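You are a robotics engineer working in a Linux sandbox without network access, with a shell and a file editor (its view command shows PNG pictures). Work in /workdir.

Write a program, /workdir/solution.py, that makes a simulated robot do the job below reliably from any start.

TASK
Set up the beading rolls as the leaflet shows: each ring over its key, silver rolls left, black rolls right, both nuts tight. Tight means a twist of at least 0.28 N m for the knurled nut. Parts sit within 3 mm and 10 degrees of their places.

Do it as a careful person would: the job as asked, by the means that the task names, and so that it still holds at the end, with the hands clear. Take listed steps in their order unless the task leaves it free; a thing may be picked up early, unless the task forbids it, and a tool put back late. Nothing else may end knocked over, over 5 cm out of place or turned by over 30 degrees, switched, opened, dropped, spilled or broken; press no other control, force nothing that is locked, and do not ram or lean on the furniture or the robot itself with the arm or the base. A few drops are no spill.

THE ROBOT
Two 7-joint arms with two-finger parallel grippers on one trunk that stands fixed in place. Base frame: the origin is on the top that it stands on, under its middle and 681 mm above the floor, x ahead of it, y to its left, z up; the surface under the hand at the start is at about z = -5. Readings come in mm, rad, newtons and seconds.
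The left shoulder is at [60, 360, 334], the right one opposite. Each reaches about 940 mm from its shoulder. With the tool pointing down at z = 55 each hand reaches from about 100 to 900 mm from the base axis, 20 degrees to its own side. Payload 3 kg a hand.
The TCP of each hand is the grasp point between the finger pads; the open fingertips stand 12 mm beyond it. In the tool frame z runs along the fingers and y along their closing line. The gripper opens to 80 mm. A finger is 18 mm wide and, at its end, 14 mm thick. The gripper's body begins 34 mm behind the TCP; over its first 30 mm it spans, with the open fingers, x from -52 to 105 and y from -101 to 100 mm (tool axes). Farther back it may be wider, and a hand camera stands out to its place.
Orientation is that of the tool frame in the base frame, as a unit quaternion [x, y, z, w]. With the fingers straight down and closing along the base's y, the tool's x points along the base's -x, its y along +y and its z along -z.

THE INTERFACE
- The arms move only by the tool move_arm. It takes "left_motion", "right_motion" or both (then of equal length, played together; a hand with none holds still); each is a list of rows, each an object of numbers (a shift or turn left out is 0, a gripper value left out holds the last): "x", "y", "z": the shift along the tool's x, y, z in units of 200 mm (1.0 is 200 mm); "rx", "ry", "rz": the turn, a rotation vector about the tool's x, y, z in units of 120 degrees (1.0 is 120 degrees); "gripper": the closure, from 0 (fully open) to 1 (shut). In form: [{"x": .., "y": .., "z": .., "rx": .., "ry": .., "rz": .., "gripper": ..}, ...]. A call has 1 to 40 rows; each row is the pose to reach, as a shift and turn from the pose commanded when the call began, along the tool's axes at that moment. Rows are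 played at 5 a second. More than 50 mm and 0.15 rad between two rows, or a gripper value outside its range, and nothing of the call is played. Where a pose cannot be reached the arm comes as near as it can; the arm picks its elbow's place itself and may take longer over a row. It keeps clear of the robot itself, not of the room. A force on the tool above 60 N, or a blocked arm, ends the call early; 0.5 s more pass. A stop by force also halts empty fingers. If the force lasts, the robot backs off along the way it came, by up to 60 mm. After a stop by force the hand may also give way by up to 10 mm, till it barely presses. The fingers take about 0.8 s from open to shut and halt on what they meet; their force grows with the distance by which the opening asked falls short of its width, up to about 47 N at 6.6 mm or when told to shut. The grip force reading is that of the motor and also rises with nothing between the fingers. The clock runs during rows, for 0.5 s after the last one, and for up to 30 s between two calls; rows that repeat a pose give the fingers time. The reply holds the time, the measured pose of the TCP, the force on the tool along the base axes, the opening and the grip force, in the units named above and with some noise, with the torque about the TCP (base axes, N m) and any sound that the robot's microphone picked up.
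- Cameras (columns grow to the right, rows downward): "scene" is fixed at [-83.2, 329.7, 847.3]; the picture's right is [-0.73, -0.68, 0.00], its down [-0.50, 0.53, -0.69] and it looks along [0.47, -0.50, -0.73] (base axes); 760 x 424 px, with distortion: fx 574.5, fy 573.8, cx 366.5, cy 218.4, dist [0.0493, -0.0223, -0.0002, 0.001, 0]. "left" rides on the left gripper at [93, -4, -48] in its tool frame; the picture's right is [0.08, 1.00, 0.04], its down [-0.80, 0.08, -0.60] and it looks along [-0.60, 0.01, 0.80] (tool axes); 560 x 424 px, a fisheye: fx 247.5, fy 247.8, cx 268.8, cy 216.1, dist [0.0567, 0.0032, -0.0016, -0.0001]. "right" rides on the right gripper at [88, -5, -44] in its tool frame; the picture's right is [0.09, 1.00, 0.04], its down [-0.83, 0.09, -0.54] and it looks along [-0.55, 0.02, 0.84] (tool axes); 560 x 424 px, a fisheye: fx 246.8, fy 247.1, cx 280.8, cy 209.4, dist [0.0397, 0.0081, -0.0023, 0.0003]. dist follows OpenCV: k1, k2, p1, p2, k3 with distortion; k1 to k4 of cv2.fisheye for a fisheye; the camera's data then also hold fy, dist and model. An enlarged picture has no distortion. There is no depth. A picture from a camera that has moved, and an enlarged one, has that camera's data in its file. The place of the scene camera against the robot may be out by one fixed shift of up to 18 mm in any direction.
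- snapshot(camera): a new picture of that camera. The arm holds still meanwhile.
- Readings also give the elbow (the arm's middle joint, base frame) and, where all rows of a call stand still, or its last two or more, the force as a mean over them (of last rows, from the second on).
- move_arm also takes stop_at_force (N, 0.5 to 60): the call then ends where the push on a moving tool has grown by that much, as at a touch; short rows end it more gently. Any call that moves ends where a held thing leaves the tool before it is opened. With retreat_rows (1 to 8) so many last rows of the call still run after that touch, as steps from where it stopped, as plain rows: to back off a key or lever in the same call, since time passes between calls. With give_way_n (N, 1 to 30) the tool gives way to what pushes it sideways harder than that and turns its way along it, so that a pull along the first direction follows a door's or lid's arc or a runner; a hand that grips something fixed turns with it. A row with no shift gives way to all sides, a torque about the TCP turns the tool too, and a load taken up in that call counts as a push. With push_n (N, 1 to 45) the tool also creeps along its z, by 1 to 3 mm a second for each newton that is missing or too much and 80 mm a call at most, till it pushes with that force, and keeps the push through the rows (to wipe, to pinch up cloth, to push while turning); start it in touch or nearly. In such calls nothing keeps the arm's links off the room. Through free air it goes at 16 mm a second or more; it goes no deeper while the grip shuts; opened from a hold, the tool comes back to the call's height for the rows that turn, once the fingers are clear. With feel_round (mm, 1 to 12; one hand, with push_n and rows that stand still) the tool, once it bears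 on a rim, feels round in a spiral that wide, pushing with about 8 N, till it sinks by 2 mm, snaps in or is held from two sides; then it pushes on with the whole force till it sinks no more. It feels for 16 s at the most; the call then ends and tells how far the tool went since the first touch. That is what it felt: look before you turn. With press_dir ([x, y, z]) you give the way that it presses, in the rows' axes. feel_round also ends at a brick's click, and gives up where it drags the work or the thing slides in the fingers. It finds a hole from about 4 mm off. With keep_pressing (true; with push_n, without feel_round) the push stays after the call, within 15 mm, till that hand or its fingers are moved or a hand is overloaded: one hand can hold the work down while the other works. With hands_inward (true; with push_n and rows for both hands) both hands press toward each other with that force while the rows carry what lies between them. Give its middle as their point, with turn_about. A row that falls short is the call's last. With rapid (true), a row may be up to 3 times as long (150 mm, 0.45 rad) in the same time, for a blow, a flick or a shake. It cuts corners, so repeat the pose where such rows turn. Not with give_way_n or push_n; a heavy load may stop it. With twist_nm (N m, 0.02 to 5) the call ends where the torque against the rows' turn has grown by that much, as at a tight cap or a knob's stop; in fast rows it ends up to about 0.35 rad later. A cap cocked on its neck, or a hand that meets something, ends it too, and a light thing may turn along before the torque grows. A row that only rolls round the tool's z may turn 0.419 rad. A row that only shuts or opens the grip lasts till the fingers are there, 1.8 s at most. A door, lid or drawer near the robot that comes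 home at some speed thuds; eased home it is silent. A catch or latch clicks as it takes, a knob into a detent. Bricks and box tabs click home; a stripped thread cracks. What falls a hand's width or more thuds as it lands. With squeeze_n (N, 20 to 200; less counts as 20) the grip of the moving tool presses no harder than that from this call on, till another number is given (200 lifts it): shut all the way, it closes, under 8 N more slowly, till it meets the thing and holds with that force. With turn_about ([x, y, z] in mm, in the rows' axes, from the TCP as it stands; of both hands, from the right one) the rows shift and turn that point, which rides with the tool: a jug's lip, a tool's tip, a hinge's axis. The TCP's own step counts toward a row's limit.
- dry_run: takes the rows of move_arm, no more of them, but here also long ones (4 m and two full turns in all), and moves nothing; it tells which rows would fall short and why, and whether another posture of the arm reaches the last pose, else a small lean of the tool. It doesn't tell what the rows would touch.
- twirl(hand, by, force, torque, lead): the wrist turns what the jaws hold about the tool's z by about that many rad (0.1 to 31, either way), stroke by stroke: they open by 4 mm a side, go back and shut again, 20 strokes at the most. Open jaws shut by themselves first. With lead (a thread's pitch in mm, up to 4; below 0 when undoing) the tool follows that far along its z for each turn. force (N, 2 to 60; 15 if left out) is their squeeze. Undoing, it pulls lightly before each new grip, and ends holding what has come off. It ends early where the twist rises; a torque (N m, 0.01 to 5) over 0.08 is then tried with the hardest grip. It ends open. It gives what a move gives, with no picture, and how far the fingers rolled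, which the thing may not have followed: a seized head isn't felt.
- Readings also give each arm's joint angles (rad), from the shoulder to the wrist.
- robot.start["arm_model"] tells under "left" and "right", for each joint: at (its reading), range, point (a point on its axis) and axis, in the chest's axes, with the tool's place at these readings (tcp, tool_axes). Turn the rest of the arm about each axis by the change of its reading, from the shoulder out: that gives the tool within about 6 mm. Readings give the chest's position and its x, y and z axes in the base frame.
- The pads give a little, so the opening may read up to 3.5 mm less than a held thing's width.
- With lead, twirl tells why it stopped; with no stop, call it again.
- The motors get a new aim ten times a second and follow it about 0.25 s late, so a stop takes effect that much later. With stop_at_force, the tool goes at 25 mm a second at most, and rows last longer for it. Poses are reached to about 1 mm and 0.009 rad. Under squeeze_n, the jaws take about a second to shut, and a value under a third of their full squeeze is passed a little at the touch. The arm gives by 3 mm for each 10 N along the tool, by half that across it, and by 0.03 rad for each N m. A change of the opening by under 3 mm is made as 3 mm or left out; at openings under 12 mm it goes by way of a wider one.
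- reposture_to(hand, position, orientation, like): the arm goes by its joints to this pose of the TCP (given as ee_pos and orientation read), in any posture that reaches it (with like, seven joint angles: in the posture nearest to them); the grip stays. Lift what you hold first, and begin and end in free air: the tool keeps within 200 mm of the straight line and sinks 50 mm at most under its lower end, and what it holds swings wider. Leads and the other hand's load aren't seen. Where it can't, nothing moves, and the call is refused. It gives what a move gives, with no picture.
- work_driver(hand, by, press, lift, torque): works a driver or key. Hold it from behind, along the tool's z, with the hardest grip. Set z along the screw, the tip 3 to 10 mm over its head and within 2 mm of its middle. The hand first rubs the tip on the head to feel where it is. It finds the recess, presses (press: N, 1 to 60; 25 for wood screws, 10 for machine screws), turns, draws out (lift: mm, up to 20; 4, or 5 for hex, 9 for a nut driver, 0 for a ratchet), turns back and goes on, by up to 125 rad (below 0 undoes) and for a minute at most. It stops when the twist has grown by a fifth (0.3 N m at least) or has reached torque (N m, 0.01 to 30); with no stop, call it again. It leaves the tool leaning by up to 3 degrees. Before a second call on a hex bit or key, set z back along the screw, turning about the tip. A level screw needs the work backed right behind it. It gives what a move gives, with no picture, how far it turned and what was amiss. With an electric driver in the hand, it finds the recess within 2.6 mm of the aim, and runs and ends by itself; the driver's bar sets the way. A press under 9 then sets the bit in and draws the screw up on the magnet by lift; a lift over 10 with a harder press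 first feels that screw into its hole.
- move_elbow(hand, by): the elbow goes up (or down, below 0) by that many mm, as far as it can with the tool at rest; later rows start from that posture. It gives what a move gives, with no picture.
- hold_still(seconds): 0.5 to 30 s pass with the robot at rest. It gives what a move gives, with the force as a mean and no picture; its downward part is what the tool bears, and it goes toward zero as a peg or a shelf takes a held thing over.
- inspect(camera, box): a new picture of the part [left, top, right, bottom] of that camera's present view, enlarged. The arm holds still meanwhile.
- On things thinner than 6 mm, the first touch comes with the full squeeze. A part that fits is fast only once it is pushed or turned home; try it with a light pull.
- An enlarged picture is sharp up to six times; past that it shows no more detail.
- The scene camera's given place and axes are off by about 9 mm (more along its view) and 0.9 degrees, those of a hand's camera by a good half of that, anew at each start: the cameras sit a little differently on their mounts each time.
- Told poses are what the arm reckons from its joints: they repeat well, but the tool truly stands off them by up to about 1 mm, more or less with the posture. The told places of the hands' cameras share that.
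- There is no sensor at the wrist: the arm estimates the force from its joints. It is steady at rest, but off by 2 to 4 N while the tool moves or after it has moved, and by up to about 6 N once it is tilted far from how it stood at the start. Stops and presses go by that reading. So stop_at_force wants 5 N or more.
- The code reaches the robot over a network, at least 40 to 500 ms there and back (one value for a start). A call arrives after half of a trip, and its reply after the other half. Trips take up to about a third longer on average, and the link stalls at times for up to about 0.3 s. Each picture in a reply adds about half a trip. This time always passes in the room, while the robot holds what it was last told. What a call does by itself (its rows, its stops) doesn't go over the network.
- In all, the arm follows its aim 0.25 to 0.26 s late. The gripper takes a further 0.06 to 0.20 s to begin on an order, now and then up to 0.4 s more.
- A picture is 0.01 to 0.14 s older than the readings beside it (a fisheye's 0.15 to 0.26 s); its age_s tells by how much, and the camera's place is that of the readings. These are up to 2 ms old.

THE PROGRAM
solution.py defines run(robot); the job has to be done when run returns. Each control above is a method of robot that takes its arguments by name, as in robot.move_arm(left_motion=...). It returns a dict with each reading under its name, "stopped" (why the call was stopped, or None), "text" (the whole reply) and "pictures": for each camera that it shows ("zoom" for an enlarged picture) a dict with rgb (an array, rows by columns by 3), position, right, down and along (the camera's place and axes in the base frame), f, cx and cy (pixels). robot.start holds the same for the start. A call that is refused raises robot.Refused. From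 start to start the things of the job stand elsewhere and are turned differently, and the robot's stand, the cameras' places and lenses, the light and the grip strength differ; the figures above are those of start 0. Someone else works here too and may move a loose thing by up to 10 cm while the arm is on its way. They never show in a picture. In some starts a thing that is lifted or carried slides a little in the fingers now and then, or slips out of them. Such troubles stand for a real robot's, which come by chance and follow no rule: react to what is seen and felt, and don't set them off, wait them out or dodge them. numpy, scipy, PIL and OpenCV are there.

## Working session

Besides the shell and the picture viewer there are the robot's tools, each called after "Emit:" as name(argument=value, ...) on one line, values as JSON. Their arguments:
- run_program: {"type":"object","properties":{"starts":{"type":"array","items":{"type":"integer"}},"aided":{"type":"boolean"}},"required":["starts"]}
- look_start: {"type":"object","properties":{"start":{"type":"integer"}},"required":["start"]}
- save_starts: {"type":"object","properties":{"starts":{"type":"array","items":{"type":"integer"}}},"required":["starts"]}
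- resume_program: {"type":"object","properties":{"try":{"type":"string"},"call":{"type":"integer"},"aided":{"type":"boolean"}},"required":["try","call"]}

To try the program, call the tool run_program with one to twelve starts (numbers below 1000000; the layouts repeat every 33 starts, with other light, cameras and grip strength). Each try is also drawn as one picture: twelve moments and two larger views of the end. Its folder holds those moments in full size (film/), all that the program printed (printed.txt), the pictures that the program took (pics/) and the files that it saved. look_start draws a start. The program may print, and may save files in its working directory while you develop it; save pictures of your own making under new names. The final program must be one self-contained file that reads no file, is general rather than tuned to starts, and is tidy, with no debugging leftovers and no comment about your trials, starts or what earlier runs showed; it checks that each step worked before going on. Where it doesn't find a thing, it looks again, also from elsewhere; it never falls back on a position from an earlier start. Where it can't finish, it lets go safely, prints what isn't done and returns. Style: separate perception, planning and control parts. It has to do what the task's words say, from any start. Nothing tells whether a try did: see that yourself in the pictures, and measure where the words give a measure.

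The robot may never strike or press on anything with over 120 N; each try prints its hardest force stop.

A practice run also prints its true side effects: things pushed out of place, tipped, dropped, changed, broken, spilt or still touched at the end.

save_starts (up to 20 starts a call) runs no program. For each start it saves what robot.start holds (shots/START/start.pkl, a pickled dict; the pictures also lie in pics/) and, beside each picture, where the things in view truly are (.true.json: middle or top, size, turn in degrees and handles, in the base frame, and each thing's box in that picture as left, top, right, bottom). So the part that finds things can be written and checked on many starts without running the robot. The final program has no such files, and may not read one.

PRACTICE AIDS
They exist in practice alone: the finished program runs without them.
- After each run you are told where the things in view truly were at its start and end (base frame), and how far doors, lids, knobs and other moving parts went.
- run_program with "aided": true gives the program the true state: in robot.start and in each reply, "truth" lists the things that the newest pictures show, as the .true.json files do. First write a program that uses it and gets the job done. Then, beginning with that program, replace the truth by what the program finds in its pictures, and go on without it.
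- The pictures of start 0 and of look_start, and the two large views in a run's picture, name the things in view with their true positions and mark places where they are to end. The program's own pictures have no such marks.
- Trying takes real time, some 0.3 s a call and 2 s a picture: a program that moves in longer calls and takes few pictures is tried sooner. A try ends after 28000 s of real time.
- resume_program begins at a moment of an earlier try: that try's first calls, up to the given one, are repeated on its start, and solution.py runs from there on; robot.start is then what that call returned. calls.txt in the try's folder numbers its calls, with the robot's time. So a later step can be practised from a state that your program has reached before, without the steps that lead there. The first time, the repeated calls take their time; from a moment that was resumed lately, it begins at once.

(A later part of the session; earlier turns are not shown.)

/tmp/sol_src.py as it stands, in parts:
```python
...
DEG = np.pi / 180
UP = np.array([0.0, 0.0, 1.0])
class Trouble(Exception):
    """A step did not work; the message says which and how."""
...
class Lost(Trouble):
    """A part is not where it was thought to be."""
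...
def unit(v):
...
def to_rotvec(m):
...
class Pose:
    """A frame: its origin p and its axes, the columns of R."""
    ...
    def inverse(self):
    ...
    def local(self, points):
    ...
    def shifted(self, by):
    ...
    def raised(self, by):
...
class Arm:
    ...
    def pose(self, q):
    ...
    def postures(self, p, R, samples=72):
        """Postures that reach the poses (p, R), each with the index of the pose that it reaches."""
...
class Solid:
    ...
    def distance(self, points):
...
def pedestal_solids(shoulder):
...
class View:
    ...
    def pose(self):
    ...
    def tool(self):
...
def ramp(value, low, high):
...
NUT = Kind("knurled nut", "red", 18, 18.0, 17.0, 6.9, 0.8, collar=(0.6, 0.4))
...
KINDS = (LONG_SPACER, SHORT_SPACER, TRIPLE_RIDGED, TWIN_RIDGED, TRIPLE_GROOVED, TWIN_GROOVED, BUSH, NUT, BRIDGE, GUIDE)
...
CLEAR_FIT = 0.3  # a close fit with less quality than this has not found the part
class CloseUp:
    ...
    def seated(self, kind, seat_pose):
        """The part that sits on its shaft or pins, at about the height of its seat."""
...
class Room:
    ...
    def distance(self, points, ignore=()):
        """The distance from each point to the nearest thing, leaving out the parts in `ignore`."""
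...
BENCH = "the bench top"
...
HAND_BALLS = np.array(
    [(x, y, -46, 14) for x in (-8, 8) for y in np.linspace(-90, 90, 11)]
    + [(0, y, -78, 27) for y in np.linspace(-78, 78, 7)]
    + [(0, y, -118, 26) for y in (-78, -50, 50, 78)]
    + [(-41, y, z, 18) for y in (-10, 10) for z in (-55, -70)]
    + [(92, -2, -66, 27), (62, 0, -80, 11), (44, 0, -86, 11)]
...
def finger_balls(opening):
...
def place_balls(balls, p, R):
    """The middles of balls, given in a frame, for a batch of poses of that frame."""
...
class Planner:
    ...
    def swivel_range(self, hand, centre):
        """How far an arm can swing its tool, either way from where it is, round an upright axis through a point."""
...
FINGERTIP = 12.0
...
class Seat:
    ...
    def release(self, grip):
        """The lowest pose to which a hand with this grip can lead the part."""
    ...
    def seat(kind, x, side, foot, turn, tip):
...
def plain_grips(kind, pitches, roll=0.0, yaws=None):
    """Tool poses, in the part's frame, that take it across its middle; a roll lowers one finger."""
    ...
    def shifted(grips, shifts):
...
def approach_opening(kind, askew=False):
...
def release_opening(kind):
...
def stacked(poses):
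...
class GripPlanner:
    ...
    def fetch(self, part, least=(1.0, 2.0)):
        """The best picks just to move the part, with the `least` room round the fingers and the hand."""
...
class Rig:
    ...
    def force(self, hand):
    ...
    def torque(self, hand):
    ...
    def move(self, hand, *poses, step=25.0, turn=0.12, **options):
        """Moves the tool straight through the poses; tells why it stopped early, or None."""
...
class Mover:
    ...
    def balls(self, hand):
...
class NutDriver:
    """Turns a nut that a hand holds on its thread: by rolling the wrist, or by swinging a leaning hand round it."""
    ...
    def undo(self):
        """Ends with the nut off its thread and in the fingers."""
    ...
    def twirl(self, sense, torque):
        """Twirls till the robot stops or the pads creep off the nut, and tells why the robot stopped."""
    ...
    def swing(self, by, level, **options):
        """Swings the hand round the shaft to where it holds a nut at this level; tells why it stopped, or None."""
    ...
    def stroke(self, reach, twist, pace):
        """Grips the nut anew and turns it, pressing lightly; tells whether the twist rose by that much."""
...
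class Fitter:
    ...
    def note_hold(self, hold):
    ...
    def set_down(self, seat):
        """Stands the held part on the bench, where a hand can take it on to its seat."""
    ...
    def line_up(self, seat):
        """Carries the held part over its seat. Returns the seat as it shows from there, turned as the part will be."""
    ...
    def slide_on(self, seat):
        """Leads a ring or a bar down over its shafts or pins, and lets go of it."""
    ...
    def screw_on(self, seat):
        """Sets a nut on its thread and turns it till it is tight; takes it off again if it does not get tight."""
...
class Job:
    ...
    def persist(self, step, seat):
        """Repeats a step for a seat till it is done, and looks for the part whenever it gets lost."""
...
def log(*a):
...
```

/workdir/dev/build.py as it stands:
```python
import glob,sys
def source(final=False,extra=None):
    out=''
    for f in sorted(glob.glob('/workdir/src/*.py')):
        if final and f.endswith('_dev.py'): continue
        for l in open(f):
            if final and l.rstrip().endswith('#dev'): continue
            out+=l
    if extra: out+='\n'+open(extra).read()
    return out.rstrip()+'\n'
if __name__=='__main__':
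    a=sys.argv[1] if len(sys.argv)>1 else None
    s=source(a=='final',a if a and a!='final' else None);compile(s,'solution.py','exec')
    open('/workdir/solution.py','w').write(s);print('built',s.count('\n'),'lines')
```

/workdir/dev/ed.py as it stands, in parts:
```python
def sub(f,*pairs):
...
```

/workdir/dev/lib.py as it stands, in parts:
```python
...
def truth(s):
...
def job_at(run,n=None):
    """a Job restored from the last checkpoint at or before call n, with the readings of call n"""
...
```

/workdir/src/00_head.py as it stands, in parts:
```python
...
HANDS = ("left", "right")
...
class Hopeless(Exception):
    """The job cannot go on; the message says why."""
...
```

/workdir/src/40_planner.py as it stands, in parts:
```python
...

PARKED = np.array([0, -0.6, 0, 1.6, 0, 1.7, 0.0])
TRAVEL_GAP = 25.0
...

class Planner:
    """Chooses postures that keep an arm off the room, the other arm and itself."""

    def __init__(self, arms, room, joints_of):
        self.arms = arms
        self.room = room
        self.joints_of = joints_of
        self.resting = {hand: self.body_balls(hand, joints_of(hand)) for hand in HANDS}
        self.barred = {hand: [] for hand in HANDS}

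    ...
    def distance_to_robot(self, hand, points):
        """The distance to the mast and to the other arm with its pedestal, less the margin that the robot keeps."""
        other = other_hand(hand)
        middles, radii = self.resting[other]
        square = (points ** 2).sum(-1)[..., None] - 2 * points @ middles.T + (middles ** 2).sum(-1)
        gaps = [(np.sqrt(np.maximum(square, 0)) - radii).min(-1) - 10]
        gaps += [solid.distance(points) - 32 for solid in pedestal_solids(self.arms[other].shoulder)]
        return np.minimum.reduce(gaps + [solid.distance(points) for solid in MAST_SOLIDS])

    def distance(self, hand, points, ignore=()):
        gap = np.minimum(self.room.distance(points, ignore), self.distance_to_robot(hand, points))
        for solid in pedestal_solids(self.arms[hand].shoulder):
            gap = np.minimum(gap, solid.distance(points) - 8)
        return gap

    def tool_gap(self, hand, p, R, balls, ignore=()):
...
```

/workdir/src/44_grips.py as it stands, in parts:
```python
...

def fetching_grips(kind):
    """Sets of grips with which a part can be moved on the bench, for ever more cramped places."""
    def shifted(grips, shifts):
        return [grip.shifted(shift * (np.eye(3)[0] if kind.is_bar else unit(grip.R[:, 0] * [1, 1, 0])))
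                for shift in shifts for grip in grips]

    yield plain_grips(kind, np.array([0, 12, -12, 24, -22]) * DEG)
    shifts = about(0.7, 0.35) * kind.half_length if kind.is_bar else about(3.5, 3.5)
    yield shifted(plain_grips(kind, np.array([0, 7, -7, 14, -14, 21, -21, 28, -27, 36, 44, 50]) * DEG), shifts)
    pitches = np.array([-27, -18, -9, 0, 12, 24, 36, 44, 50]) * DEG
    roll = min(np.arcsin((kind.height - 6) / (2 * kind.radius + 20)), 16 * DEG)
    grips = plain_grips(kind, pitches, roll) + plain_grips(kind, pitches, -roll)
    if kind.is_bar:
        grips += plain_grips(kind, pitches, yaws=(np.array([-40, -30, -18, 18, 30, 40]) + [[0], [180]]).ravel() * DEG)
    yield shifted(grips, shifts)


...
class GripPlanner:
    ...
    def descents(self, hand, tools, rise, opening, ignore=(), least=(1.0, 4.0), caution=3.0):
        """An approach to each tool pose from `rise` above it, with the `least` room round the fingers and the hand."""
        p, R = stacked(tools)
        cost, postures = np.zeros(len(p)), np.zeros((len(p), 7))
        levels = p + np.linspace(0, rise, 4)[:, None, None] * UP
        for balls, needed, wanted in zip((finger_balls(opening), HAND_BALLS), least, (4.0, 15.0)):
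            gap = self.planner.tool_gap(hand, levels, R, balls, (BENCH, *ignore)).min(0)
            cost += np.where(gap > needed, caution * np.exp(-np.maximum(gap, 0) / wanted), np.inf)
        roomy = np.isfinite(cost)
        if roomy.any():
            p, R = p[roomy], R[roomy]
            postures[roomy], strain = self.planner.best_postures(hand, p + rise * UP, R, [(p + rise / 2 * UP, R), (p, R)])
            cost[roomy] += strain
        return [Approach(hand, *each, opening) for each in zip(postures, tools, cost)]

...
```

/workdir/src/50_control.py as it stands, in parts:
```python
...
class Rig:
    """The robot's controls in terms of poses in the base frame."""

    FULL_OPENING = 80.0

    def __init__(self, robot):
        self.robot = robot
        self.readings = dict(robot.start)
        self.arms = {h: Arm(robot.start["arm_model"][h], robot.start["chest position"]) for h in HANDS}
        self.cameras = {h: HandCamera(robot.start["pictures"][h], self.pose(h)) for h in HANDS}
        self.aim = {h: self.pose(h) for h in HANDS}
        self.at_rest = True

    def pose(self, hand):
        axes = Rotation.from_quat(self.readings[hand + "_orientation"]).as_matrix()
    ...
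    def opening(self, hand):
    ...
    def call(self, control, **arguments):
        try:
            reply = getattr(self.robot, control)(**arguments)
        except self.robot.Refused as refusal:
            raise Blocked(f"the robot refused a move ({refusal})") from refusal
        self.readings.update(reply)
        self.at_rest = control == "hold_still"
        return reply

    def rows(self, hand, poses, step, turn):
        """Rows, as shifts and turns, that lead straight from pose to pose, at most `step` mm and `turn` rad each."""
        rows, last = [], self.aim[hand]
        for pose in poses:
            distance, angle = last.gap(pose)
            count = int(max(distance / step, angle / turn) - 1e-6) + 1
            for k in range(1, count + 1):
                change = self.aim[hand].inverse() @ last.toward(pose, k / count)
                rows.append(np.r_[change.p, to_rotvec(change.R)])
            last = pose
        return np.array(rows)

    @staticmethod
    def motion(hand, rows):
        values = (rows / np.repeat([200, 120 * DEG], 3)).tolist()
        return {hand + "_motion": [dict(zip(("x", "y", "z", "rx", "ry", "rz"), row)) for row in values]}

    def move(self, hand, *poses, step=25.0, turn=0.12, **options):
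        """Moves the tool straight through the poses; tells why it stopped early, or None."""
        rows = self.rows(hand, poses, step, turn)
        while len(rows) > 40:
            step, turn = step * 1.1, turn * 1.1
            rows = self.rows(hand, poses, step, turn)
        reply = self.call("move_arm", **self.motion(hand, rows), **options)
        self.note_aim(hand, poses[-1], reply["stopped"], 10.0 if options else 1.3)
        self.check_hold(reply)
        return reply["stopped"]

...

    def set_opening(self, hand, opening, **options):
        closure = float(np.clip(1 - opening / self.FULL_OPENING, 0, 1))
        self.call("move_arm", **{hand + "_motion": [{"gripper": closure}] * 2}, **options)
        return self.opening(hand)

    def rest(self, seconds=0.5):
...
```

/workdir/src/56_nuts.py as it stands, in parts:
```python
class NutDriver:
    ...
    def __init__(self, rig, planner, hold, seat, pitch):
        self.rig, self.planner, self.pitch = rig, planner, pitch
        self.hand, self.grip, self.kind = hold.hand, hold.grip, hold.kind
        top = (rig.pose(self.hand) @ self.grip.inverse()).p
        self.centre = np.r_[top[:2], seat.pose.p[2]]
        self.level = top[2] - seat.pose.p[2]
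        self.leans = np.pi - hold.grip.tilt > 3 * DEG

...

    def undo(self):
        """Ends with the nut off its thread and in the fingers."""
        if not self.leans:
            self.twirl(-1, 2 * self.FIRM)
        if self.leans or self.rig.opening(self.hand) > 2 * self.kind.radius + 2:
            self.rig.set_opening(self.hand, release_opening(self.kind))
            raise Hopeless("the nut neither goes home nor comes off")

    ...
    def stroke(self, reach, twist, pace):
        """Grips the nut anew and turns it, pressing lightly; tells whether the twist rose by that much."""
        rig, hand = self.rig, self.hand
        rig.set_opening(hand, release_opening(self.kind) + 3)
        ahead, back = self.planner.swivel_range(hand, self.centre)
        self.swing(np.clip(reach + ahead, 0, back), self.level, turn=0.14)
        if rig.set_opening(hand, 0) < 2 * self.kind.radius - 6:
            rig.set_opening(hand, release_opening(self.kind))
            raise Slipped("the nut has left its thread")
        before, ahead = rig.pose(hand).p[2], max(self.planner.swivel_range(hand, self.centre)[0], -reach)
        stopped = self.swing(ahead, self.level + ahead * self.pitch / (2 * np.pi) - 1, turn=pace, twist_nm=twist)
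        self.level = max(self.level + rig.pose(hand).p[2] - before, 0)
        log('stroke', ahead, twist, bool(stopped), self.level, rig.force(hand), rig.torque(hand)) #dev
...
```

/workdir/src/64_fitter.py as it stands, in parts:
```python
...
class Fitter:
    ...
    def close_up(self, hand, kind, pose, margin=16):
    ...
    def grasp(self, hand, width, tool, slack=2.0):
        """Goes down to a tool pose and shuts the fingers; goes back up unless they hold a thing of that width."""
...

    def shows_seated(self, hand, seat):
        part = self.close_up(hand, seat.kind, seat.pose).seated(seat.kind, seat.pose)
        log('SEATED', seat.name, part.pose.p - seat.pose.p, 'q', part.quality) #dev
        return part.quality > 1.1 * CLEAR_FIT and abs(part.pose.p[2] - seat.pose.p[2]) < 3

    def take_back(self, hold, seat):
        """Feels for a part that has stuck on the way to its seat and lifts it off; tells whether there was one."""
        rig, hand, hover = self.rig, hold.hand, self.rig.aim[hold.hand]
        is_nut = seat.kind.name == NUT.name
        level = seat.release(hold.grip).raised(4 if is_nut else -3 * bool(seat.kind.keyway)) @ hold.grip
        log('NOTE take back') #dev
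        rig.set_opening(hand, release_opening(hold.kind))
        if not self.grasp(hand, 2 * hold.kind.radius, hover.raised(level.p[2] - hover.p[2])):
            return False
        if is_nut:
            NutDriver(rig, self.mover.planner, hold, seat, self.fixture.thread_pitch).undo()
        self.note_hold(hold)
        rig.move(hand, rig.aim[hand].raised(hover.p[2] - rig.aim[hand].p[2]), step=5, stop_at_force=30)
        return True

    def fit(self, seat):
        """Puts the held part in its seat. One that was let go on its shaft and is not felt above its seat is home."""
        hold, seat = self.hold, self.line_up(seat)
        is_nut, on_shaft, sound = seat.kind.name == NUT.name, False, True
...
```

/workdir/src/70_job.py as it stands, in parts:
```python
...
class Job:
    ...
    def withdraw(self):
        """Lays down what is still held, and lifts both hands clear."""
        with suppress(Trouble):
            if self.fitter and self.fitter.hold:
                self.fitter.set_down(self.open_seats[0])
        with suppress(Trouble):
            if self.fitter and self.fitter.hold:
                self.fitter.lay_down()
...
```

View /workdir/view/m.png

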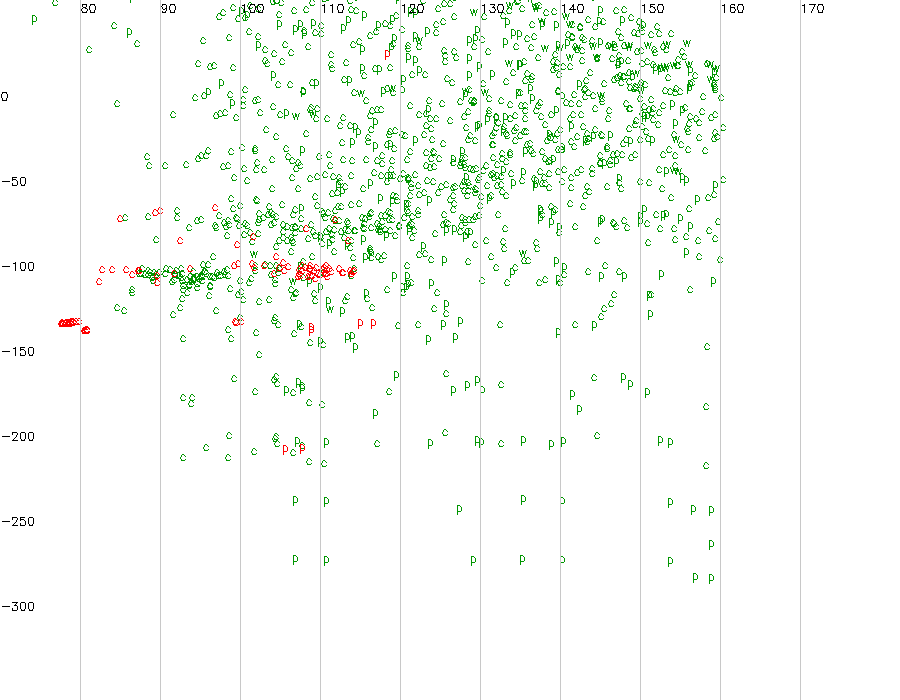

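```bash
cd /workdir && cat > /tmp/a.py <<'EOF'
__name__='x';exec(open('/workdir/dev/p2.py').read())
job=job_at('030_start34');pl=job.mover.planner;r=job.room
p=min((p for p in r.loose if p.kind.name=='short spacer'),key=lambda p:np.linalg.norm(p.pose.p[:2]-[172,-322]));k=p.kind
def bite(kind, grip):
    across = kind.radius * unit(grip.R[:, 1] * [1, 1, 0])
    spots = grip.local(np.array([across, -across])[:, None] - np.arange(1, kind.height)[:, None] * UP)
    return ((np.abs(spots[..., 0]) < 8.5) & (spots[..., 2] < FINGERTIP - 0.5)).sum(1).min()
S=pl.arms['right'].shoulder;BB=np.concatenate([HAND_BALLS,finger_balls(approach_opening(k))]);rad=BB[:,3].copy();rad[37]-=6;rad[33:37]-=3;rad[:22]-=2
out=[]
for pitch in (-30,-27,-22,44,47,50,53,56):
  for roll in (-12,-6,0,6,12):
    for sh in (-9,-7,-3.5,0,3.5,7):
        G=[g.shifted(sh*unit(g.R[:,0]*[1,1,0])) for g in plain_grips(k,[pitch*DEG],roll*DEG)];P,R=stacked([p.pose@g for g in G])
        B=place_balls(BB,P,R);gp=(np.linalg.norm((B-S)[...,:2],axis=-1)-rad).min(1)-99;gr=(r.distance(B,(BENCH,p))-BB[:,3]).min(1)
        m=np.minimum(gp,gr+2);i=m.argmax();out.append((pitch,roll,sh,i*10,gp[i],gr[i],bite(k,G[i])))
out=np.array(out);out=out[(out[:,6]>=3)];print(k.height,k.radius);print(out[np.argsort(-np.minimum(out[:,4],out[:,5]+2))][:24].round(1))
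for s in range(33):
    for t in truth(s):
        if t['name'] in [x.name for x in KINDS]:
            for y in (360,-360):
                d=np.hypot(t['centre'][0]-60,t['centre'][1]-y)
                if d<150: print(s,t['name'],np.round(t['centre']),round(d),end=' | ')
EOF
python3 /tmp/a.py
```

```text
18.377947191760494 18.272406529328375
[[ 50.    0.   -9.  170.   -0.3  -2.4   7. ]
 [ 47.   -6.   -7.  100.   -1.1  -3.    4. ]
 [ 56.    0.    0.  110.   -1.3  -1.7   3. ]
 [ 53.    0.   -9.  170.   -0.3  -3.7   3. ]
 [ 50.    0.   -7.  170.   -2.1  -2.4   9. ]
 [-27.   -6.    7.  350.   -1.4  -4.1   4. ]
 [ 53.    0.   -7.  170.   -2.1  -2.2   6. ]
 [-30.    0.    7.  350.   -1.6  -4.5   7. ]
 [ 50.  -12.   -3.5 100.   -2.5  -2.2   3. ]
 [ 53.  -12.   -3.5 100.   -2.6  -3.4   3. ]
 [ 44.    6.   -7.  170.   -2.   -4.6   4. ]
 [ 53.   -6.   -7.  170.   -2.7   4.    3. ]
 [ 53.    0.   -3.5 110.   -0.6  -4.8  10. ]
 [ 53.   12.   -3.5 120.   -2.8  -4.1   3. ]
 [ 53.   -6.   -3.5 100.   -2.8  -3.1   7. ]
 [ 50.   -6.   -3.5 100.   -2.8  -2.3   9. ]
 [ 56.    0.   -3.5 100.   -3.   -3.1   5. ]
 [ 56.    0.   -7.  170.   -2.1  -5.3   3. ]
 [ 50.   -6.   -7.  100.    0.3  -5.3   5. ]
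 [-30.   -6.    7.  350.   -1.5  -5.5   4. ]
 [ 47.   -6.   -3.5 100.   -3.6  -0.3   8. ]
 [ 53.    6.   -7.  100.   -3.6  -5.2   3. ]
 [ 47.    0.   -9.  170.   -3.7  -1.1   8. ]
 [ 53.    0.    0.  110.   -3.9  -1.3   7. ]]
0 knurled nut [ 189. -378.    4.] 130 | 1 short spacer [ 172. -322.    6.] 118 | 6 steady bridge [ 108. -218.    3.] 150 | 18 twin grooved roll [ 187. -353.   15.] 127 | 19 brass bush [ 80. 219.   4.] 142 | 20 triple ridged roll [151. 252.   8.] 141 | 21 triple grooved roll [ 164. -255.    2.] 148 | 22 short spacer [204. 357.   6.] 144 | 32 short spacer [  77. -235.   -1.] 126 | 
```

```bash
cd /workdir && (python3 dev/se.py 030 & python3 dev/se.py 025; wait) 2>&1 | sed -E 's/\/-?[0-9.]+//g' | cut -c1-220
```

```text
_start14  0:62(15) 1:59(12) 2:57(11) 3:61(10) 4:68(11) 5:41(22) 6:72(12) 7:38(12) 8:73(21) 9:72(24) 10:48(20) 11:64 12:73 13:92
_start15  0:59(12) 1:53(12) 2:64(13) 3:29(9) 4:67(17) 5:64(16) 6:43(19) 7:39(12) 8:68(26) 9:64(25) 10:53(15) 11:56 12:59 13:88
_start16  0:73(12) 1:55(15) 2:62(15) 3:61(12) 4:54(16) 5:68(20) 6:77(14) 7:33(13) 8:64(26) 9:65(32) 10:55(13) 11:70
_start17  0:70(12) 1:59(14) 2:49(12) 3:59(10) 4:52(18) 5:56(19) 6:59(10) 7:50(11) 8:77(28) 9:89(29) 10:53(19) 11:65
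_start18  0:70(14) 1:56(11) 2:56(7) 3:66(10) 4:46(19) 5:66(14) 6:72(12)
_start19  0:59(11) 1:65(15) 2:58(11) 3:45(11) 4:55(21) 5:58(15) 6:45(8) 7:45(10) 8:74(25) 9:63(25) 10:45(11) 11:55 12:88 13:93
_start20  0:61(13) 1:53(14) 2:67(9) 3:55(11) 4:51(16) 5:47(20) 6:71(14) 7:49(13) 8:51(23) 9:30(24) 9:48(25) 10:51(11) 11:90 12:50 13:87
_start24  0:35(8)
_start23  0:61(14) 1:68(11) 2:73(11) 3:37(13) 4:63(23) 5:53(20) 6:56(10) 7:32(13) 7:33(13) 7:32(14) 7:31(13) 7:32(14) 7:33(13) 7:31(13) 7:33(12) 8:57(25) 9:74(25) 10:53(9) 11:65 12:70 13:92
_start32  0:56(12) 1:43(14) 2:67(12) 3:54(11) 4:53(15) 5:69(17) 6:35(10) 6:35(12) 6:31(14) 6:35(14) 6:34(14)
_start34  0:61(15) 1:51(7) 2:68(10) 3:50(9) 4:38(21)
_start39  0:47(10) 1:55(10) 2:57(9) 3:62(12) 4:69(19) 5:65(20) 6:72(10) 7:44(17) 8:44(25) 9:67(26) 10:47(11) 11:56 12:82 13:87
_start41  0:52(7) 1:65(13) 2:47(8) 3:37(10) 4:47(17) 5:56(19) 6:39(14) 6:39(15) 6:40(15) 6:38(16)
_start49  0:72(13) 1:67(13) 2:60(11) 3:61(13) 4:46(18) 5:66(18) 6:75(10) 7:39(10) 8:55(27) 9:58(25) 10:53(17) 11:79 12:64 13:91
_start51  0:69(14)
_start57  0:44(6) 1:58(10) 2:44(10) 3:28(11) 4:25(19) 5:30(17) 6:44(13) 7:31(18) 8:30(29) 8:50(27) 9:37(26) 9:39(25) 9:62(25) 10:65(29) 11:39
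```

```bash
cd /workdir && cat src/00_head.py | sed -n 1,43p; python3 - <<'EOF'
exec(open('/workdir/dev/ed.py').read())
sub('40',("""PARKED = np""","""KEPT_CLEAR = 97.0  # the robot keeps its hands this far from the axis of each pedestal
PARKED = np"""),
("""class Planner:
""","""def distance_to_pedestal(shoulder, points, column_margin):
    return np.min([solid.distance(points) - margin
                   for solid, margin in zip(pedestal_solids(shoulder), (column_margin, 8, 24))], 0)


class Planner:
"""),
("""        gaps += [solid.distance(points) - 32 for solid in pedestal_solids(self.arms[other].shoulder)]
""","""        gaps += [distance_to_pedestal(self.arms[other].shoulder, points, 30)]
"""),
("""        for solid in pedestal_solids(self.arms[hand].shoulder):
            gap = np.minimum(gap, solid.distance(points) - 8)
        return gap
""","""        return np.minimum(gap, distance_to_pedestal(self.arms[hand].shoulder, points, 8))

    def pedestal_gap(self, p, R, balls):
        \"\"\"How far balls that ride with the tool stay outside of what the robot keeps clear; the camera may come nearer.\"\"\"
        middles = place_balls(balls, p, R)[..., None, :2] - [arm.shoulder[:2] for arm in self.arms.values()]
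        radii = balls[:, 3] - 4 * (balls[:, 0] > 80)
        return (np.linalg.norm(middles, axis=-1).min(-1) - radii).min(-1) - KEPT_CLEAR
"""))
sub('44',("""def fetching_grips(kind):""","""def bite(kind, grip):
    \"\"\"Over how many mm of a round part's height both pads touch it.\"\"\"
    across = kind.radius * unit(grip.R[:, 1] * [1, 1, 0])
    spots = grip.local(np.array([across, -across])[:, None] - np.arange(1, kind.height)[:, None] * UP)
    return ((np.abs(spots[..., 0]) < 8.5) & (spots[..., 2] < FINGERTIP - 0.5)).sum(1).min()


def fetching_grips(kind):"""),
("""    yield shifted(grips, shifts)
""","""    by_the_edge = [] if kind.is_bar else shifted(plain_grips(kind, np.r_[-30:54:7, 50] * DEG), (-10.5, -7, 7))
    yield shifted(grips, shifts) + [grip for grip in by_the_edge if bite(kind, grip) >= 5]
"""),
("""            cost += np.where(gap > needed, caution * np.exp(-np.maximum(gap, 0) / wanted), np.inf)
""","""            allowed = self.planner.pedestal_gap(p, R, balls)
            risk = caution * (np.exp(-np.maximum(gap, 0) / wanted) + np.maximum(-gap, 0) / 4) + 3 * ramp(allowed, 4, 0)
            cost += np.where((gap > needed) & (allowed > -1), risk, np.inf)
"""))
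sub('50',("""        self.at_rest = True

""","""        self.last_opening = {h: self.opening(h) for h in HANDS}
        self.at_rest = True
        self.knocks = 0

"""),
("""        self.at_rest = control == "hold_still"
""","""        self.at_rest = control == "hold_still"
        if "passed its limit" in (reply["stopped"] or ""):
            self.knocks += 1
            if self.knocks > self.MOST_KNOCKS:
                raise Hopeless("the arm keeps running into something")
"""),
("""    FULL_OPENING = 80.0
""","""    FULL_OPENING = 80.0
    MOST_KNOCKS = 4
"""),
("""    @staticmethod
    def check_hold(reply):
        if "left the tool" in (reply["stopped"] or ""):
""","""    def check_hold(self, hand, reply):
        \"\"\"Fingers that lose their part go on shutting, maybe on a shaft, so they are opened again at once.\"\"\"
        if "left the tool" in (reply["stopped"] or ""):
            self.set_opening(hand, self.last_opening[hand] + 7)
"""),
("""    def set_opening(self, hand, opening, **options):""","""    def set_opening(self, hand, opening):"""),
("""[{"gripper": closure}] * 2}, **options)
        return self.opening(hand)
""","""[{"gripper": closure}] * 2})
        self.last_opening[hand] = self.opening(hand)
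        return self.opening(hand)
"""))
p='/workdir/src/50_control.py';s=open(p).read().replace("self.check_hold(reply)","self.check_hold(hand, reply)");open(p,'w').write(s)
sub('64',(("""    def shows_seated(""","""        if is_nut:
            NutDriver"""),'''    def shows_seated(self, hand, seat):
        """Whether the part shows in its seat. A ring that is not home stays on the tip of its key, which is far higher."""
        part = self.close_up(hand, seat.kind, seat.pose).seated(seat.kind, seat.pose)
        log('SEATED', seat.name, part.pose.p - seat.pose.p, 'q', part.quality) #dev
        clear, within = (0.8, 7.0) if seat.kind.keyway else (1.2, 3.0)
        return part.quality > clear * CLEAR_FIT and abs(part.pose.p[2] - seat.pose.p[2]) < within

    def feels_part(self, hold, tool_z):
        """Shuts the fingers at a height below the hand; tells whether they hold the part then."""
        hover = self.rig.aim[hold.hand]
        self.rig.set_opening(hold.hand, release_opening(hold.kind))
        return self.grasp(hold.hand, 2 * hold.kind.radius, hover.raised(tool_z - hover.p[2]))

    def take_back(self, hold, seat, loose):
        """Feels for a part that is loose or has stuck above its seat, and lifts it off; tells whether there was one."""
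        rig, hand, hover = self.rig, hold.hand, self.rig.aim[hold.hand]
        is_nut = seat.kind.name == NUT.name
        log('NOTE take back') #dev
        if not (loose or self.feels_part(hold, seat.pose.p[2] + 1.5 + np.abs(hold.grip.R[2]) @ [9, 0, FINGERTIP])):
            return False
        if not self.feels_part(hold, (seat.release(hold.grip) @ hold.grip).p[2] + 4 * is_nut):
            return False
'''))
EOF
sed -n '/def shows_seated/,$p' src/64_fitter.py; grep -n "set_opening(.*=" src/*.py | head; grep -n "SHAFT_TOP\|PIN_TOP" src/24_fixture.py | head -3; cat dev/ed.py
```

```text
"""Sets up the beading roll set: keyed rings, bridge, nuts and rim guide, in the leaflet's order.

The file has five parts: geometry, perception, planning, control and the job itself.
Lengths are in mm, angles in rad and places in the base frame unless a name says otherwise.
"""
import itertools
from contextlib import suppress
from dataclasses import dataclass, field, replace

import cv2
import numpy as np
from scipy import ndimage
from scipy.optimize import least_squares
from scipy.spatial.transform import Rotation

HANDS = ("left", "right")
DEG = np.pi / 180
UP = np.array([0.0, 0.0, 1.0])


class Trouble(Exception):
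    """A step did not work; the message says which and how."""


class Blocked(Trouble):
    """An arm cannot get where it is to go."""


class Lost(Trouble):
    """A part is not where it was thought to be."""


class Slipped(Lost):
    """A held part has left the fingers."""


class Hopeless(Exception):
    """The job cannot go on; the message says why."""


def other_hand(hand):
    return HANDS[hand == "left"]

    def shows_seated(self, hand, seat):
        """Whether the part shows in its seat. A ring that is not home stays on the tip of its key, which is far higher."""
        part = self.close_up(hand, seat.kind, seat.pose).seated(seat.kind, seat.pose)
        log('SEATED', seat.name, part.pose.p - seat.pose.p, 'q', part.quality) #dev
        clear, within = (0.8, 7.0) if seat.kind.keyway else (1.2, 3.0)
        return part.quality > clear * CLEAR_FIT and abs(part.pose.p[2] - seat.pose.p[2]) < within

    def feels_part(self, hold, tool_z):
        """Shuts the fingers at a height below the hand; tells whether they hold the part then."""
        hover = self.rig.aim[hold.hand]
        self.rig.set_opening(hold.hand, release_opening(hold.kind))
        return self.grasp(hold.hand, 2 * hold.kind.radius, hover.raised(tool_z - hover.p[2]))

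    def take_back(self, hold, seat, loose):
        """Feels for a part that is loose or has stuck above its seat, and lifts it off; tells whether there was one."""
        rig, hand, hover = self.rig, hold.hand, self.rig.aim[hold.hand]
        is_nut = seat.kind.name == NUT.name
        log('NOTE take back') #dev
        if not (loose or self.feels_part(hold, seat.pose.p[2] + 1.5 + np.abs(hold.grip.R[2]) @ [9, 0, FINGERTIP])):
            return False
        if not self.feels_part(hold, (seat.release(hold.grip) @ hold.grip).p[2] + 4 * is_nut):
            return False
        if is_nut:
            NutDriver(rig, self.mover.planner, hold, seat, self.fixture.thread_pitch).undo()
        self.note_hold(hold)
        rig.move(hand, rig.aim[hand].raised(hover.p[2] - rig.aim[hand].p[2]), step=5, stop_at_force=30)
        return True

    def fit(self, seat):
        """Puts the held part in its seat. One that was let go on its shaft and is not felt above its seat is home."""
        hold, seat = self.hold, self.line_up(seat)
        is_nut, on_shaft, sound = seat.kind.name == NUT.name, False, True
        try:
            if is_nut:
                sound = self.screw_on(seat)
            else:
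                self.slide_on(seat)
                on_shaft = True
        except Slipped:
            self.note_hold(None)
            self.rig.move(hold.hand, seat.hover @ hold.grip, step=10)
        if sound and self.shows_seated(hold.hand, seat):
            return
        if self.take_back(hold, seat):
            raise Trouble("it did not go home")
        if not on_shaft:
            raise Lost("it fell from its seat")
22:    PIN_TOP, SHOULDER, SHAFT_TOP = 18.3, 108.0, 145.0
41:        posts = [(self.SHAFT_X, self.SHOULDER + 3, self.SHAFT_RADIUS + 2), (self.SHAFT_X, self.SHAFT_TOP, self.THREAD_RADIUS),
42:                 (self.PIN_X, self.PIN_TOP, 4)]
def sub(f,*pairs):
    import glob
    f=glob.glob('/workdir/src/'+f+'*')[0];s=open(f).read()
    for a,b in pairs:
        if isinstance(a,tuple): i=s.index(a[0]);j=s.index(a[1],i) if a[1] else len(s);s=s[:i]+b+s[j:]
        else: assert a in s,(f,a);s=s.replace(a,b)
    open(f,'w').write(s)
```

```bash
cd /workdir && python3 - <<'EOF'
exec(open('/workdir/dev/ed.py').read())
sub('64',(("""    def feels_part(""",""),'''    def feels_part(self, hold, tool_z):
        """Shuts the fingers at a height below the hand; tells whether they hold the part then."""
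        above = self.rig.aim[hold.hand]
        self.rig.set_opening(hold.hand, release_opening(hold.kind))
        return self.grasp(hold.hand, 2 * hold.kind.radius, above.raised(tool_z - above.p[2]))

    def take_back(self, hold, seat, let_go):
        """Feels for a part that has stuck above its seat, or for a loose nut, and lifts it off; tells whether it did."""
        rig, hand, hover = self.rig, hold.hand, self.rig.aim[hold.hand]
        is_nut = seat.kind.name == NUT.name
        gripping_z = (seat.release(hold.grip) @ hold.grip).p[2] + 4 * is_nut
        clear_z = seat.pose.p[2] + np.abs(hold.grip.R[2]) @ [9, 0, FINGERTIP] + 1.5
        levels = [gripping_z] if clear_z < gripping_z or (is_nut and not let_go) else [clear_z, gripping_z]
        log('NOTE take back') #dev
        found = all(self.feels_part(hold, level) for level in levels)
        if found and is_nut:
            NutDriver(rig, self.mover.planner, hold, seat, self.fixture.thread_pitch).undo()
        self.note_hold(hold if found else None)
        rig.move(hand, rig.aim[hand].raised(hover.p[2] - rig.aim[hand].p[2]), step=5, stop_at_force=30)
        return found

    def fit(self, seat):
        """Puts the held part in its seat. One that was let go as planned and is not felt above its seat is home."""
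        hold, seat = self.hold, self.line_up(seat)
        is_nut, let_go = seat.kind.name == NUT.name, True
        try:
            if is_nut:
                let_go = self.screw_on(seat)
            else:
                self.slide_on(seat)
        except Slipped:
            let_go = False
            self.note_hold(None)
            self.rig.move(hold.hand, self.rig.aim[hold.hand].raised(seat.hover.p[2] - self.rig.aim[hold.hand].p[2]), step=10)
        if (let_go or not is_nut) and self.shows_seated(hold.hand, seat):
            return
        if self.take_back(hold, seat, let_go):
            raise Trouble("it did not go home")
        if not let_go:
            raise Lost("it fell from its seat")
'''))
sub('56',(("""        self.leans = np.pi""","""    def undo"""),'''        self.turn_left = 2 * np.pi * (self.level / pitch + 3)
        self.leans = np.pi - hold.grip.tilt > 3 * DEG

    def tighten(self):
        """Runs the nut down and then turns it as firmly as the pads allow; tells whether it got tight."""
        tight = False
        if not self.leans:
            tight = "torque asked" in self.twirl(1, self.TIGHT)
            self.level = 0.0
        tight = tight or self.swing_down()
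        return self.stroke(0.7, self.FIRM, 0.02) or tight

'''),
(("""        before, ahead = rig.pose""",""),'''        before, ahead = rig.pose(hand), max(self.planner.swivel_range(hand, self.centre)[0], -reach)
        stopped = self.swing(ahead, self.level + ahead * self.pitch / (2 * np.pi) - 1, turn=pace, twist_nm=twist)
        turned = before.gap(rig.pose(hand))[1]
        self.level = max(self.level + rig.pose(hand).p[2] - before.p[2], 0)
        self.turn_left -= max(turned, 0.4)
        log('stroke', ahead, twist, bool(stopped), turned, self.level, rig.force(hand), rig.torque(hand)) #dev
        return bool(stopped) and turned < 0.7

    def swing_down(self):
        """Turns the nut stroke by stroke; tells whether it came to resist a quick stroke and then a slow one."""
        while self.turn_left > 0:
            if self.stroke(2.4, self.TIGHT, 0.1) and self.stroke(0.7, self.TIGHT, 0.02):
                return True
        return False
'''),
('''tells whether the twist rose by that much.''','''tells whether the twist soon rose by that much.'''))
sub('70',("""        with suppress(Trouble):
            if self.fitter and self.fitter.hold:
                self.fitter.set_down(self.open_seats[0])
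        with suppress(Trouble):
            if""","""        with suppress(Trouble, Hopeless):
            if self.fitter and self.fitter.hold:
                self.fitter.set_down(self.open_seats[0])
        with suppress(Trouble, Hopeless):
            if"""),("""            with suppress(Trouble):
                self.mover.rise""","""            with suppress(Trouble, Hopeless):
                self.mover.rise"""))
EOF
cat > /tmp/a.py <<'EOF'
__name__='x';exec(open('/workdir/dev/p2.py').read())
import time
job=job_at('030_start34');pl=job.mover.planner;r=job.room
p=min((p for p in r.loose if p.kind.name=='short spacer'),key=lambda p:np.linalg.norm(p.pose.p[:2]-[172,-322]));k=p.kind
for least in ((1.,2.),(-1.,-7.)):
    t=time.time();F=job.grips.fetch(p,least);print(time.time()-t)
    for f in F: g=p.pose.inverse()@f.tool;print(f.hand,round(f.cost,1),g.p,f.tool.R[:,2],f.posture,pl.pedestal_gap(f.tool.p,f.tool.R,HAND_BALLS),bite(k,g))
EOF
python3 /tmp/a.py; cat dev/res.sh; ls runs/030_start34/state* runs/030_start57/state* | tr '\n' ' '
```

```text
4.714734792709351
4.8559043407440186
left 12.7 [-10.34   1.82  -0.32] [-0.43 -0.64 -0.64] [ 0.42  1.1   0.97  2.    0.13 -0.01  1.73] 2.0849967031232097 5
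right 14.9 [-1.78  3.13  6.64] [-0.78  0.05 -0.63] [-0.74 -0.04  0.89  2.99  0.21  1.08  0.29] 9.927126392788637 3
right 15.2 [-10.34   1.82  -0.32] [-0.43 -0.64 -0.64] [ 1.33 -0.02 -0.67  3.   -0.3   1.02 -0.04] 2.0849967031232097 5
right 18.5 [-0.   10.5  -0.32] [-0.7   0.31 -0.64] [-1.91  0.79  1.34  2.98 -0.68  1.18  0.83] -0.5633676609051292 5
#!/bin/bash
# res.sh RUN CALL [extra.py]: builds a solution.py that goes on from a checkpoint
cat > /tmp/res.py <<X
def _prep(self):
    restore(self,_pk.load(_gz.open('/workdir/runs/$1/state$2.gz')))
Job.prepare=_prep
_run2=run
def run(robot):
    first=_pk.load(open('/workdir/runs/$1/rec.pkl','rb'))[3]
    for p in first['pictures'].values(): p['rgb']=cv2.imdecode(p['rgb'],1)
    now=robot.hold_still(seconds=.5)
    for k,v in list(first.items()):
        if k not in robot.start or k=='pictures': robot.start[k]=v
    robot.start.update({k:v for k,v in now.items() if k!='pictures'})
    _run2(robot)
X
[ -n "$3" ] && cat $3 >> /tmp/res.py
cd /workdir; python3 dev/build.py /tmp/res.py
runs/030_start34/state102.gz runs/030_start34/state124.gz runs/030_start34/state158.gz runs/030_start34/state180.gz runs/030_start34/state217.gz runs/030_start34/state236.gz runs/030_start57/state116.gz runs/030_start57/state154.gz runs/030_start57/state213.gz runs/030_start57/state241.gz runs/030_start57/state265.gz runs/030_start57/state289.gz runs/030_start57/state311.gz runs/030_start57/state338.gz runs/030_start57/state377.gz runs/030_start57/state430.gz runs/030_start57/state449.gz runs/030_start57/state97.gz 
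```

```bash
cd /workdir && python3 - <<'EOF'
exec(open('/workdir/dev/ed.py').read())
sub('44',("""    yield shifted(grips, shifts) + [grip for grip in by_the_edge if bite(kind, grip) >= 5]
""","""    yield [grip for grip in shifted(grips, shifts) + by_the_edge if kind.is_bar or bite(kind, grip) >= 4]
"""))
EOF
cat > exp/one.py <<'EOF'
def _assemble(self):
    seat = self.open_seats[0]
    self.persist(self.fill, seat)
Job.assemble=_assemble
EOF
dev/res.sh 030_start34 236 exp/one.py
```

```text
built 2972 lines
```

Emit:
resume_program(try="030_start34", call=236)

```text
start 34: the program ran to its end; ended at 560 s after 241 calls; force stops 0; side effects: none; picture: runs/032_start34/film.png
truly, at the start (base frame, mm): long spacer middle [174.0, 33.0, 11.0], turned -126.0 degrees; triple ridged roll middle [389.0, -437.0, 11.0], turned 152.0 degrees; short spacer middle [323.0, 94.0, 6.0], turned 168.0 degrees; twin ridged roll middle [323.0, -23.0, 14.0], turned 74.0 degrees; brass bush middle [497.0, -595.0, 6.0], turned 126.0 degrees; long spacer middle [171.0, -461.0, 11.0], turned -155.0 degrees; triple grooved roll middle [487.0, 28.0, 11.0], turned 39.0 degrees; short spacer middle [172.0, -322.0, 6.0], turned -23.0 degrees; twin grooved roll middle [275.0, -490.0, 14.0], turned -43.0 degrees; brass bush middle [249.0, -43.0, 6.0], turned -24.0 degrees; steady bridge middle [417.0, -663.0, 6.0], turned -1.0 degrees; rim guide middle [425.0, 195.0, 14.0], turned -172.0 degrees; knurled nut middle [120.0, -113.0, 7.0], turned 76.0 degrees; knurled nut middle [366.0, -510.0, 7.0], turned 97.0 degrees; leaflet middle [566.0, -244.0, 143.0], turned -76.0 degrees; cup lid middle [402.0, 355.0, 10.0], turned 44.0 degrees
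truly, at the end (base frame, mm): long spacer middle [333.0, -194.0, 36.0], turned -84.0 degrees; triple ridged roll middle [333.0, -194.0, 66.0], turned -81.0 degrees; short spacer middle [333.0, -194.0, 90.0], turned -84.0 degrees; twin ridged roll middle [323.0, -23.0, 14.0], turned 74.0 degrees; brass bush middle [497.0, -595.0, 6.0], turned 126.0 degrees; long spacer middle [341.0, -267.0, 36.0], turned -82.0 degrees; triple grooved roll middle [340.0, -267.0, 66.0], turned -82.0 degrees; short spacer middle [172.0, -322.0, 6.0], turned -23.0 degrees; twin grooved roll middle [275.0, -490.0, 14.0], turned -43.0 degrees; brass bush middle [249.0, -43.0, 6.0], turned -24.0 degrees; steady bridge middle [417.0, -663.0, 6.0], turned -1.0 degrees; rim guide middle [425.0, 195.0, 14.0], turned -172.0 degrees; knurled nut middle [120.0, -113.0, 7.0], turned 76.0 degrees; knurled nut middle [366.0, -510.0, 7.0], turned 97.0 degrees
Not done: right short spacer, left twin ridged roll, right twin grooved roll, left brass bush, right brass bush, steady bridge, left knurled nut, right knurled nut, rim guide - no hand can take it
```

```bash
cd /workdir && sed -E "s/ +/ /g; s/the arm would meet the robot's body/BODY/; s/no clear posture reaches the last pose from here/NOPOST/; s/ hand would fall short//; s/it does with the tool turned by/T/; s/rad about the base axes//" runs/032_start34/log.txt | awk '/dry_run/{if(++c>2)next} /approach/{c=0} {print}' | grep -v -E "hop|BLOCKED" | head -30 | cut -c1-190
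```

```text
[0 t0] approach left [ 178.81 -312.8 14.16] cost 12.7 [ 0.42 1.1 0.97 2. 0.13 -0.01 1.73]
[1 t0] dry_run {'left': "row 10, 11, 12 (row 10: BODY; short by 12.0 mm and 0.035 rad; NOPOST; T [-0.227, 0.0, 0.14] )"}
[2 t0] dry_run {'left': "row 14, 15, 16 (row 14: BODY; short by 19.0 mm and 0.017 rad; NOPOST; T [-0.227, 0.0, 0.14] )"}
[7 t397] way left 8 [[334, -194, 232], [339, -168, 320], [345, -141, 331], [360, -71, 440]] off 0.02 [ 0.23 -0.16 0.68 1.93 0.1 1.33 1.34]
[27 t406] approach right [ 178.81 -312.8 14.16] cost 15.19 [ 1.33 -0.02 -0.67 3. -0.3 1.02 -0.04]
[31 t415] dry_run {'right': "row 22, 23, 24, 25, 26 (row 22: BODY; short by 25.0 mm and 0.035 rad; NOPOST; T [-0.227, 0.0, 0.14] )"}
[32 t415] dry_run {'right': "row 24, 25, 26, 27 (row 24: BODY; short by 20.0 mm and 0.017 rad; NOPOST; T [-0.227, 0.0, 0.14] )"}
[52 t420] approach right [ 182.58 -325.76 14.16] cost 18.47 [-1.91 0.79 1.34 2.98 -0.68 1.18 0.83]
[55 t431] dry_run {'right': "row 12, 13, 14, 15 (row 12: BODY; short by 27.0 mm and 0.017 rad; NOPOST; T [-0.157, 0.07, 0.209] )"}
[56 t431] dry_run {'right': "row 10, 11, 12, 13 (row 10: BODY; short by 7.0 mm and 0.0 rad; NOPOST; T [-0.157, 0.07, 0.209] )"}
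[72 t433] approach right [ 176.86 -315.71 14.16] cost 20.86 [-1.04 0.44 1.48 2.97 -0.74 1.24 0.31]
[73 t433] dry_run {'right': "row 20, 21, 22 (row 20: BODY; short by 31.0 mm and 0.017 rad; NOPOST; T [-0.227, 0.0, 0.14] )"}
[74 t433] dry_run {'right': "row 23, 24, 25 (row 23: BODY; short by 34.0 mm and 0.035 rad; NOPOST; T [-0.227, 0.0, 0.14] )"}
[88 t442] TROUBLE Blocked('no arm gets there')
[88 t442] approach left [ 178.81 -312.8 14.16] cost 13.12 [0.96 0.73 0.44 1.85 1.46 0.39 0.85]
[91 t457] dry_run {'left': "row 31, 32, 33 (row 31: BODY; short by 25.0 mm and 0.017 rad; NOPOST; T [-0.227, 0.0, 0.14] )"}
[92 t457] dry_run {'left': "row 34, 35, 36 (row 34: BODY; short by 20.0 mm and 0.017 rad; NOPOST; T [-0.227, 0.0, 0.14] )"}
[114 t464] approach right [ 178.81 -312.8 14.16] cost 15.36 [ 0.43 -0.02 0.24 3. -0.28 1.02 -0.06]
[116 t470] dry_run {'right': "row 24, 25, 26, 27, 28 (row 24: BODY; short by 8.0 mm and 0.0 rad; NOPOST; T [-0.227, 0.0, 0.14] )"}
[117 t470] dry_run {'right': "row 24, 25, 26, 27 (row 24: BODY; short by 7.0 mm and 0.017 rad; NOPOST; T [-0.227, 0.0, 0.14] )"}
[139 t475] TROUBLE Blocked('no arm gets there')
[139 t475] approach left [ 178.81 -312.8 14.16] cost 13.26 [0.49 1.02 0.96 1.96 0.64 0.03 1.31]
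[141 t486] dry_run {'left': "row 29, 30, 31 (row 29: BODY; short by 11.0 mm and 0.017 rad; NOPOST; T [-0.227, 0.0, 0.14] )"}
[142 t486] dry_run {'left': "row 29, 30, 31 (row 29: BODY; short by 11.0 mm and 0.017 rad; NOPOST; T [-0.227, 0.0, 0.14] )"}
[164 t492] approach right [ 178.81 -312.8 14.16] cost 16.22 [-0.21 -0.03 0.89 3. -0.26 1.01 -0.08]
[166 t496] dry_run {'right': "row 22, 23, 24, 25, 26 (row 22: BODY; short by 10.0 mm and 0.017 rad; NOPOST; T [-0.227, 0.0, 0.14] )"}
[167 t496] dry_run {'right': "row 22, 23, 24, 25, 26 (row 22: BODY; short by 7.0 mm and 0.0 rad; NOPOST; T [-0.227, 0.0, 0.14] )"}
[189 t501] TROUBLE Blocked('no arm gets there')
[189 t501] approach left [ 178.81 -312.8 14.16] cost 15.61 [-2.69 -1.06 -2.16 1.98 0.38 0. 1.52]
[191 t512] dry_run {'left': "row 29, 30, 31 (row 29: BODY; short by 11.0 mm and 0.017 rad; NOPOST; T [-0.227, 0.0, 0.14] )"}
```

```bash
cd /workdir && cat > /tmp/gen.py <<'EOF'
__name__='x';exec(open('/workdir/dev/p2.py').read())
job=job_at('030_start34');pl=job.mover.planner;r=job.room
p=min((p for p in r.loose if p.kind.name=='short spacer'),key=lambda p:np.linalg.norm(p.pose.p[:2]-[172,-322]));k=p.kind
grips=sum(fetching_grips(p.kind),[]);rng=np.random.default_rng(1);out=[]
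P,R=stacked([p.pose@g for g in grips]);BB=np.concatenate([HAND_BALLS,finger_balls(approach_opening(k))])
gp=pl.pedestal_gap(P,R,BB);idx=np.flatnonzero(gp>-5);print(len(idx))
for i in idx:
    for dz in (0,35,70): out.append(('left',(P[i]+dz*UP).round(2).tolist(),to_rotvec(R[i]).round(4).tolist()))
n=0
while n<700:
    g=grips[rng.integers(len(grips))];a=rng.uniform(-10,90)*DEG;d=rng.uniform(112,200)
    t=Pose(np.r_[60+d*np.cos(a),-360+d*np.sin(a),p.pose.p[2]+rng.uniform(0,110)])@g
    if not -8<pl.pedestal_gap(t.p,t.R,BB)<25: continue
    q,ix=pl.arms['left'].postures(t.p[None],t.R[None],200)
    if len(q)==0 or (np.abs(q[:,4])<2).sum()<6: continue
    out.append(('left',t.p.round(2).tolist(),to_rotvec(t.R).round(4).tolist()));n+=1
s=open('/workdir/exp/orc.py').read();open('/workdir/exp/orc.py','w').write('POSES='+repr(out)+s[s.index('\ndef run'):])
print(len(out))
EOF
python3 /tmp/gen.py && python3 dev/build.py exp/orc.py
```

```text
46
838
built 2967 lines
```

Emit:
run_program(starts=[34], aided=true)

```text
start 34: the program ran to its end; ended at 54 s after 839 calls; force stops 0; side effects: none; picture: runs/033_start34/film.png
truly, at the start (base frame, mm): long spacer middle [174.0, 33.0, 11.0], turned -126.0 degrees; triple ridged roll middle [389.0, -437.0, 11.0], turned 152.0 degrees; short spacer middle [323.0, 94.0, 6.0], turned 168.0 degrees; twin ridged roll middle [323.0, -23.0, 14.0], turned 74.0 degrees; brass bush middle [497.0, -595.0, 6.0], turned 126.0 degrees; long spacer middle [171.0, -461.0, 11.0], turned -155.0 degrees; triple grooved roll middle [487.0, 28.0, 11.0], turned 39.0 degrees; short spacer middle [172.0, -322.0, 6.0], turned -23.0 degrees; twin grooved roll middle [275.0, -490.0, 14.0], turned -43.0 degrees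; brass bush middle [249.0, -43.0, 6.0], turned -24.0 degrees; steady bridge middle [417.0, -663.0, 6.0], turned -1.0 degrees; rim guide middle [425.0, 195.0, 14.0], turned -172.0 degrees; knurled nut middle [120.0, -113.0, 7.0], turned 76.0 degrees; knurled nut middle [366.0, -510.0, 7.0], turned 97.0 degrees; leaflet middle [566.0, -244.0, 143.0], turned -76.0 degrees; cup lid middle [402.0, 355.0, 10.0], turned 44.0 degrees
truly, at the end (base frame, mm): long spacer middle [174.0, 33.0, 11.0], turned -126.0 degrees; triple ridged roll middle [389.0, -437.0, 11.0], turned 152.0 degrees; short spacer middle [323.0, 94.0, 6.0], turned 168.0 degrees; twin ridged roll middle [323.0, -23.0, 14.0], turned 74.0 degrees; brass bush middle [497.0, -595.0, 6.0], turned 126.0 degrees; long spacer middle [171.0, -461.0, 11.0], turned -155.0 degrees; triple grooved roll middle [487.0, 28.0, 11.0], turned 39.0 degrees; short spacer middle [172.0, -322.0, 6.0], turned -23.0 degrees; twin grooved roll middle [275.0, -490.0, 14.0], turned -43.0 degrees; brass bush middle [249.0, -43.0, 6.0], turned -24.0 degrees; steady bridge middle [417.0, -663.0, 6.0], turned -1.0 degrees; rim guide middle [425.0, 195.0, 14.0], turned -172.0 degrees; knurled nut middle [120.0, -113.0, 7.0], turned 76.0 degrees; knurled nut middle [366.0, -510.0, 7.0], turned 97.0 degrees; cup lid middle [402.0, 355.0, 10.0], turned 44.0 degrees
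838 170.6314561367035
```

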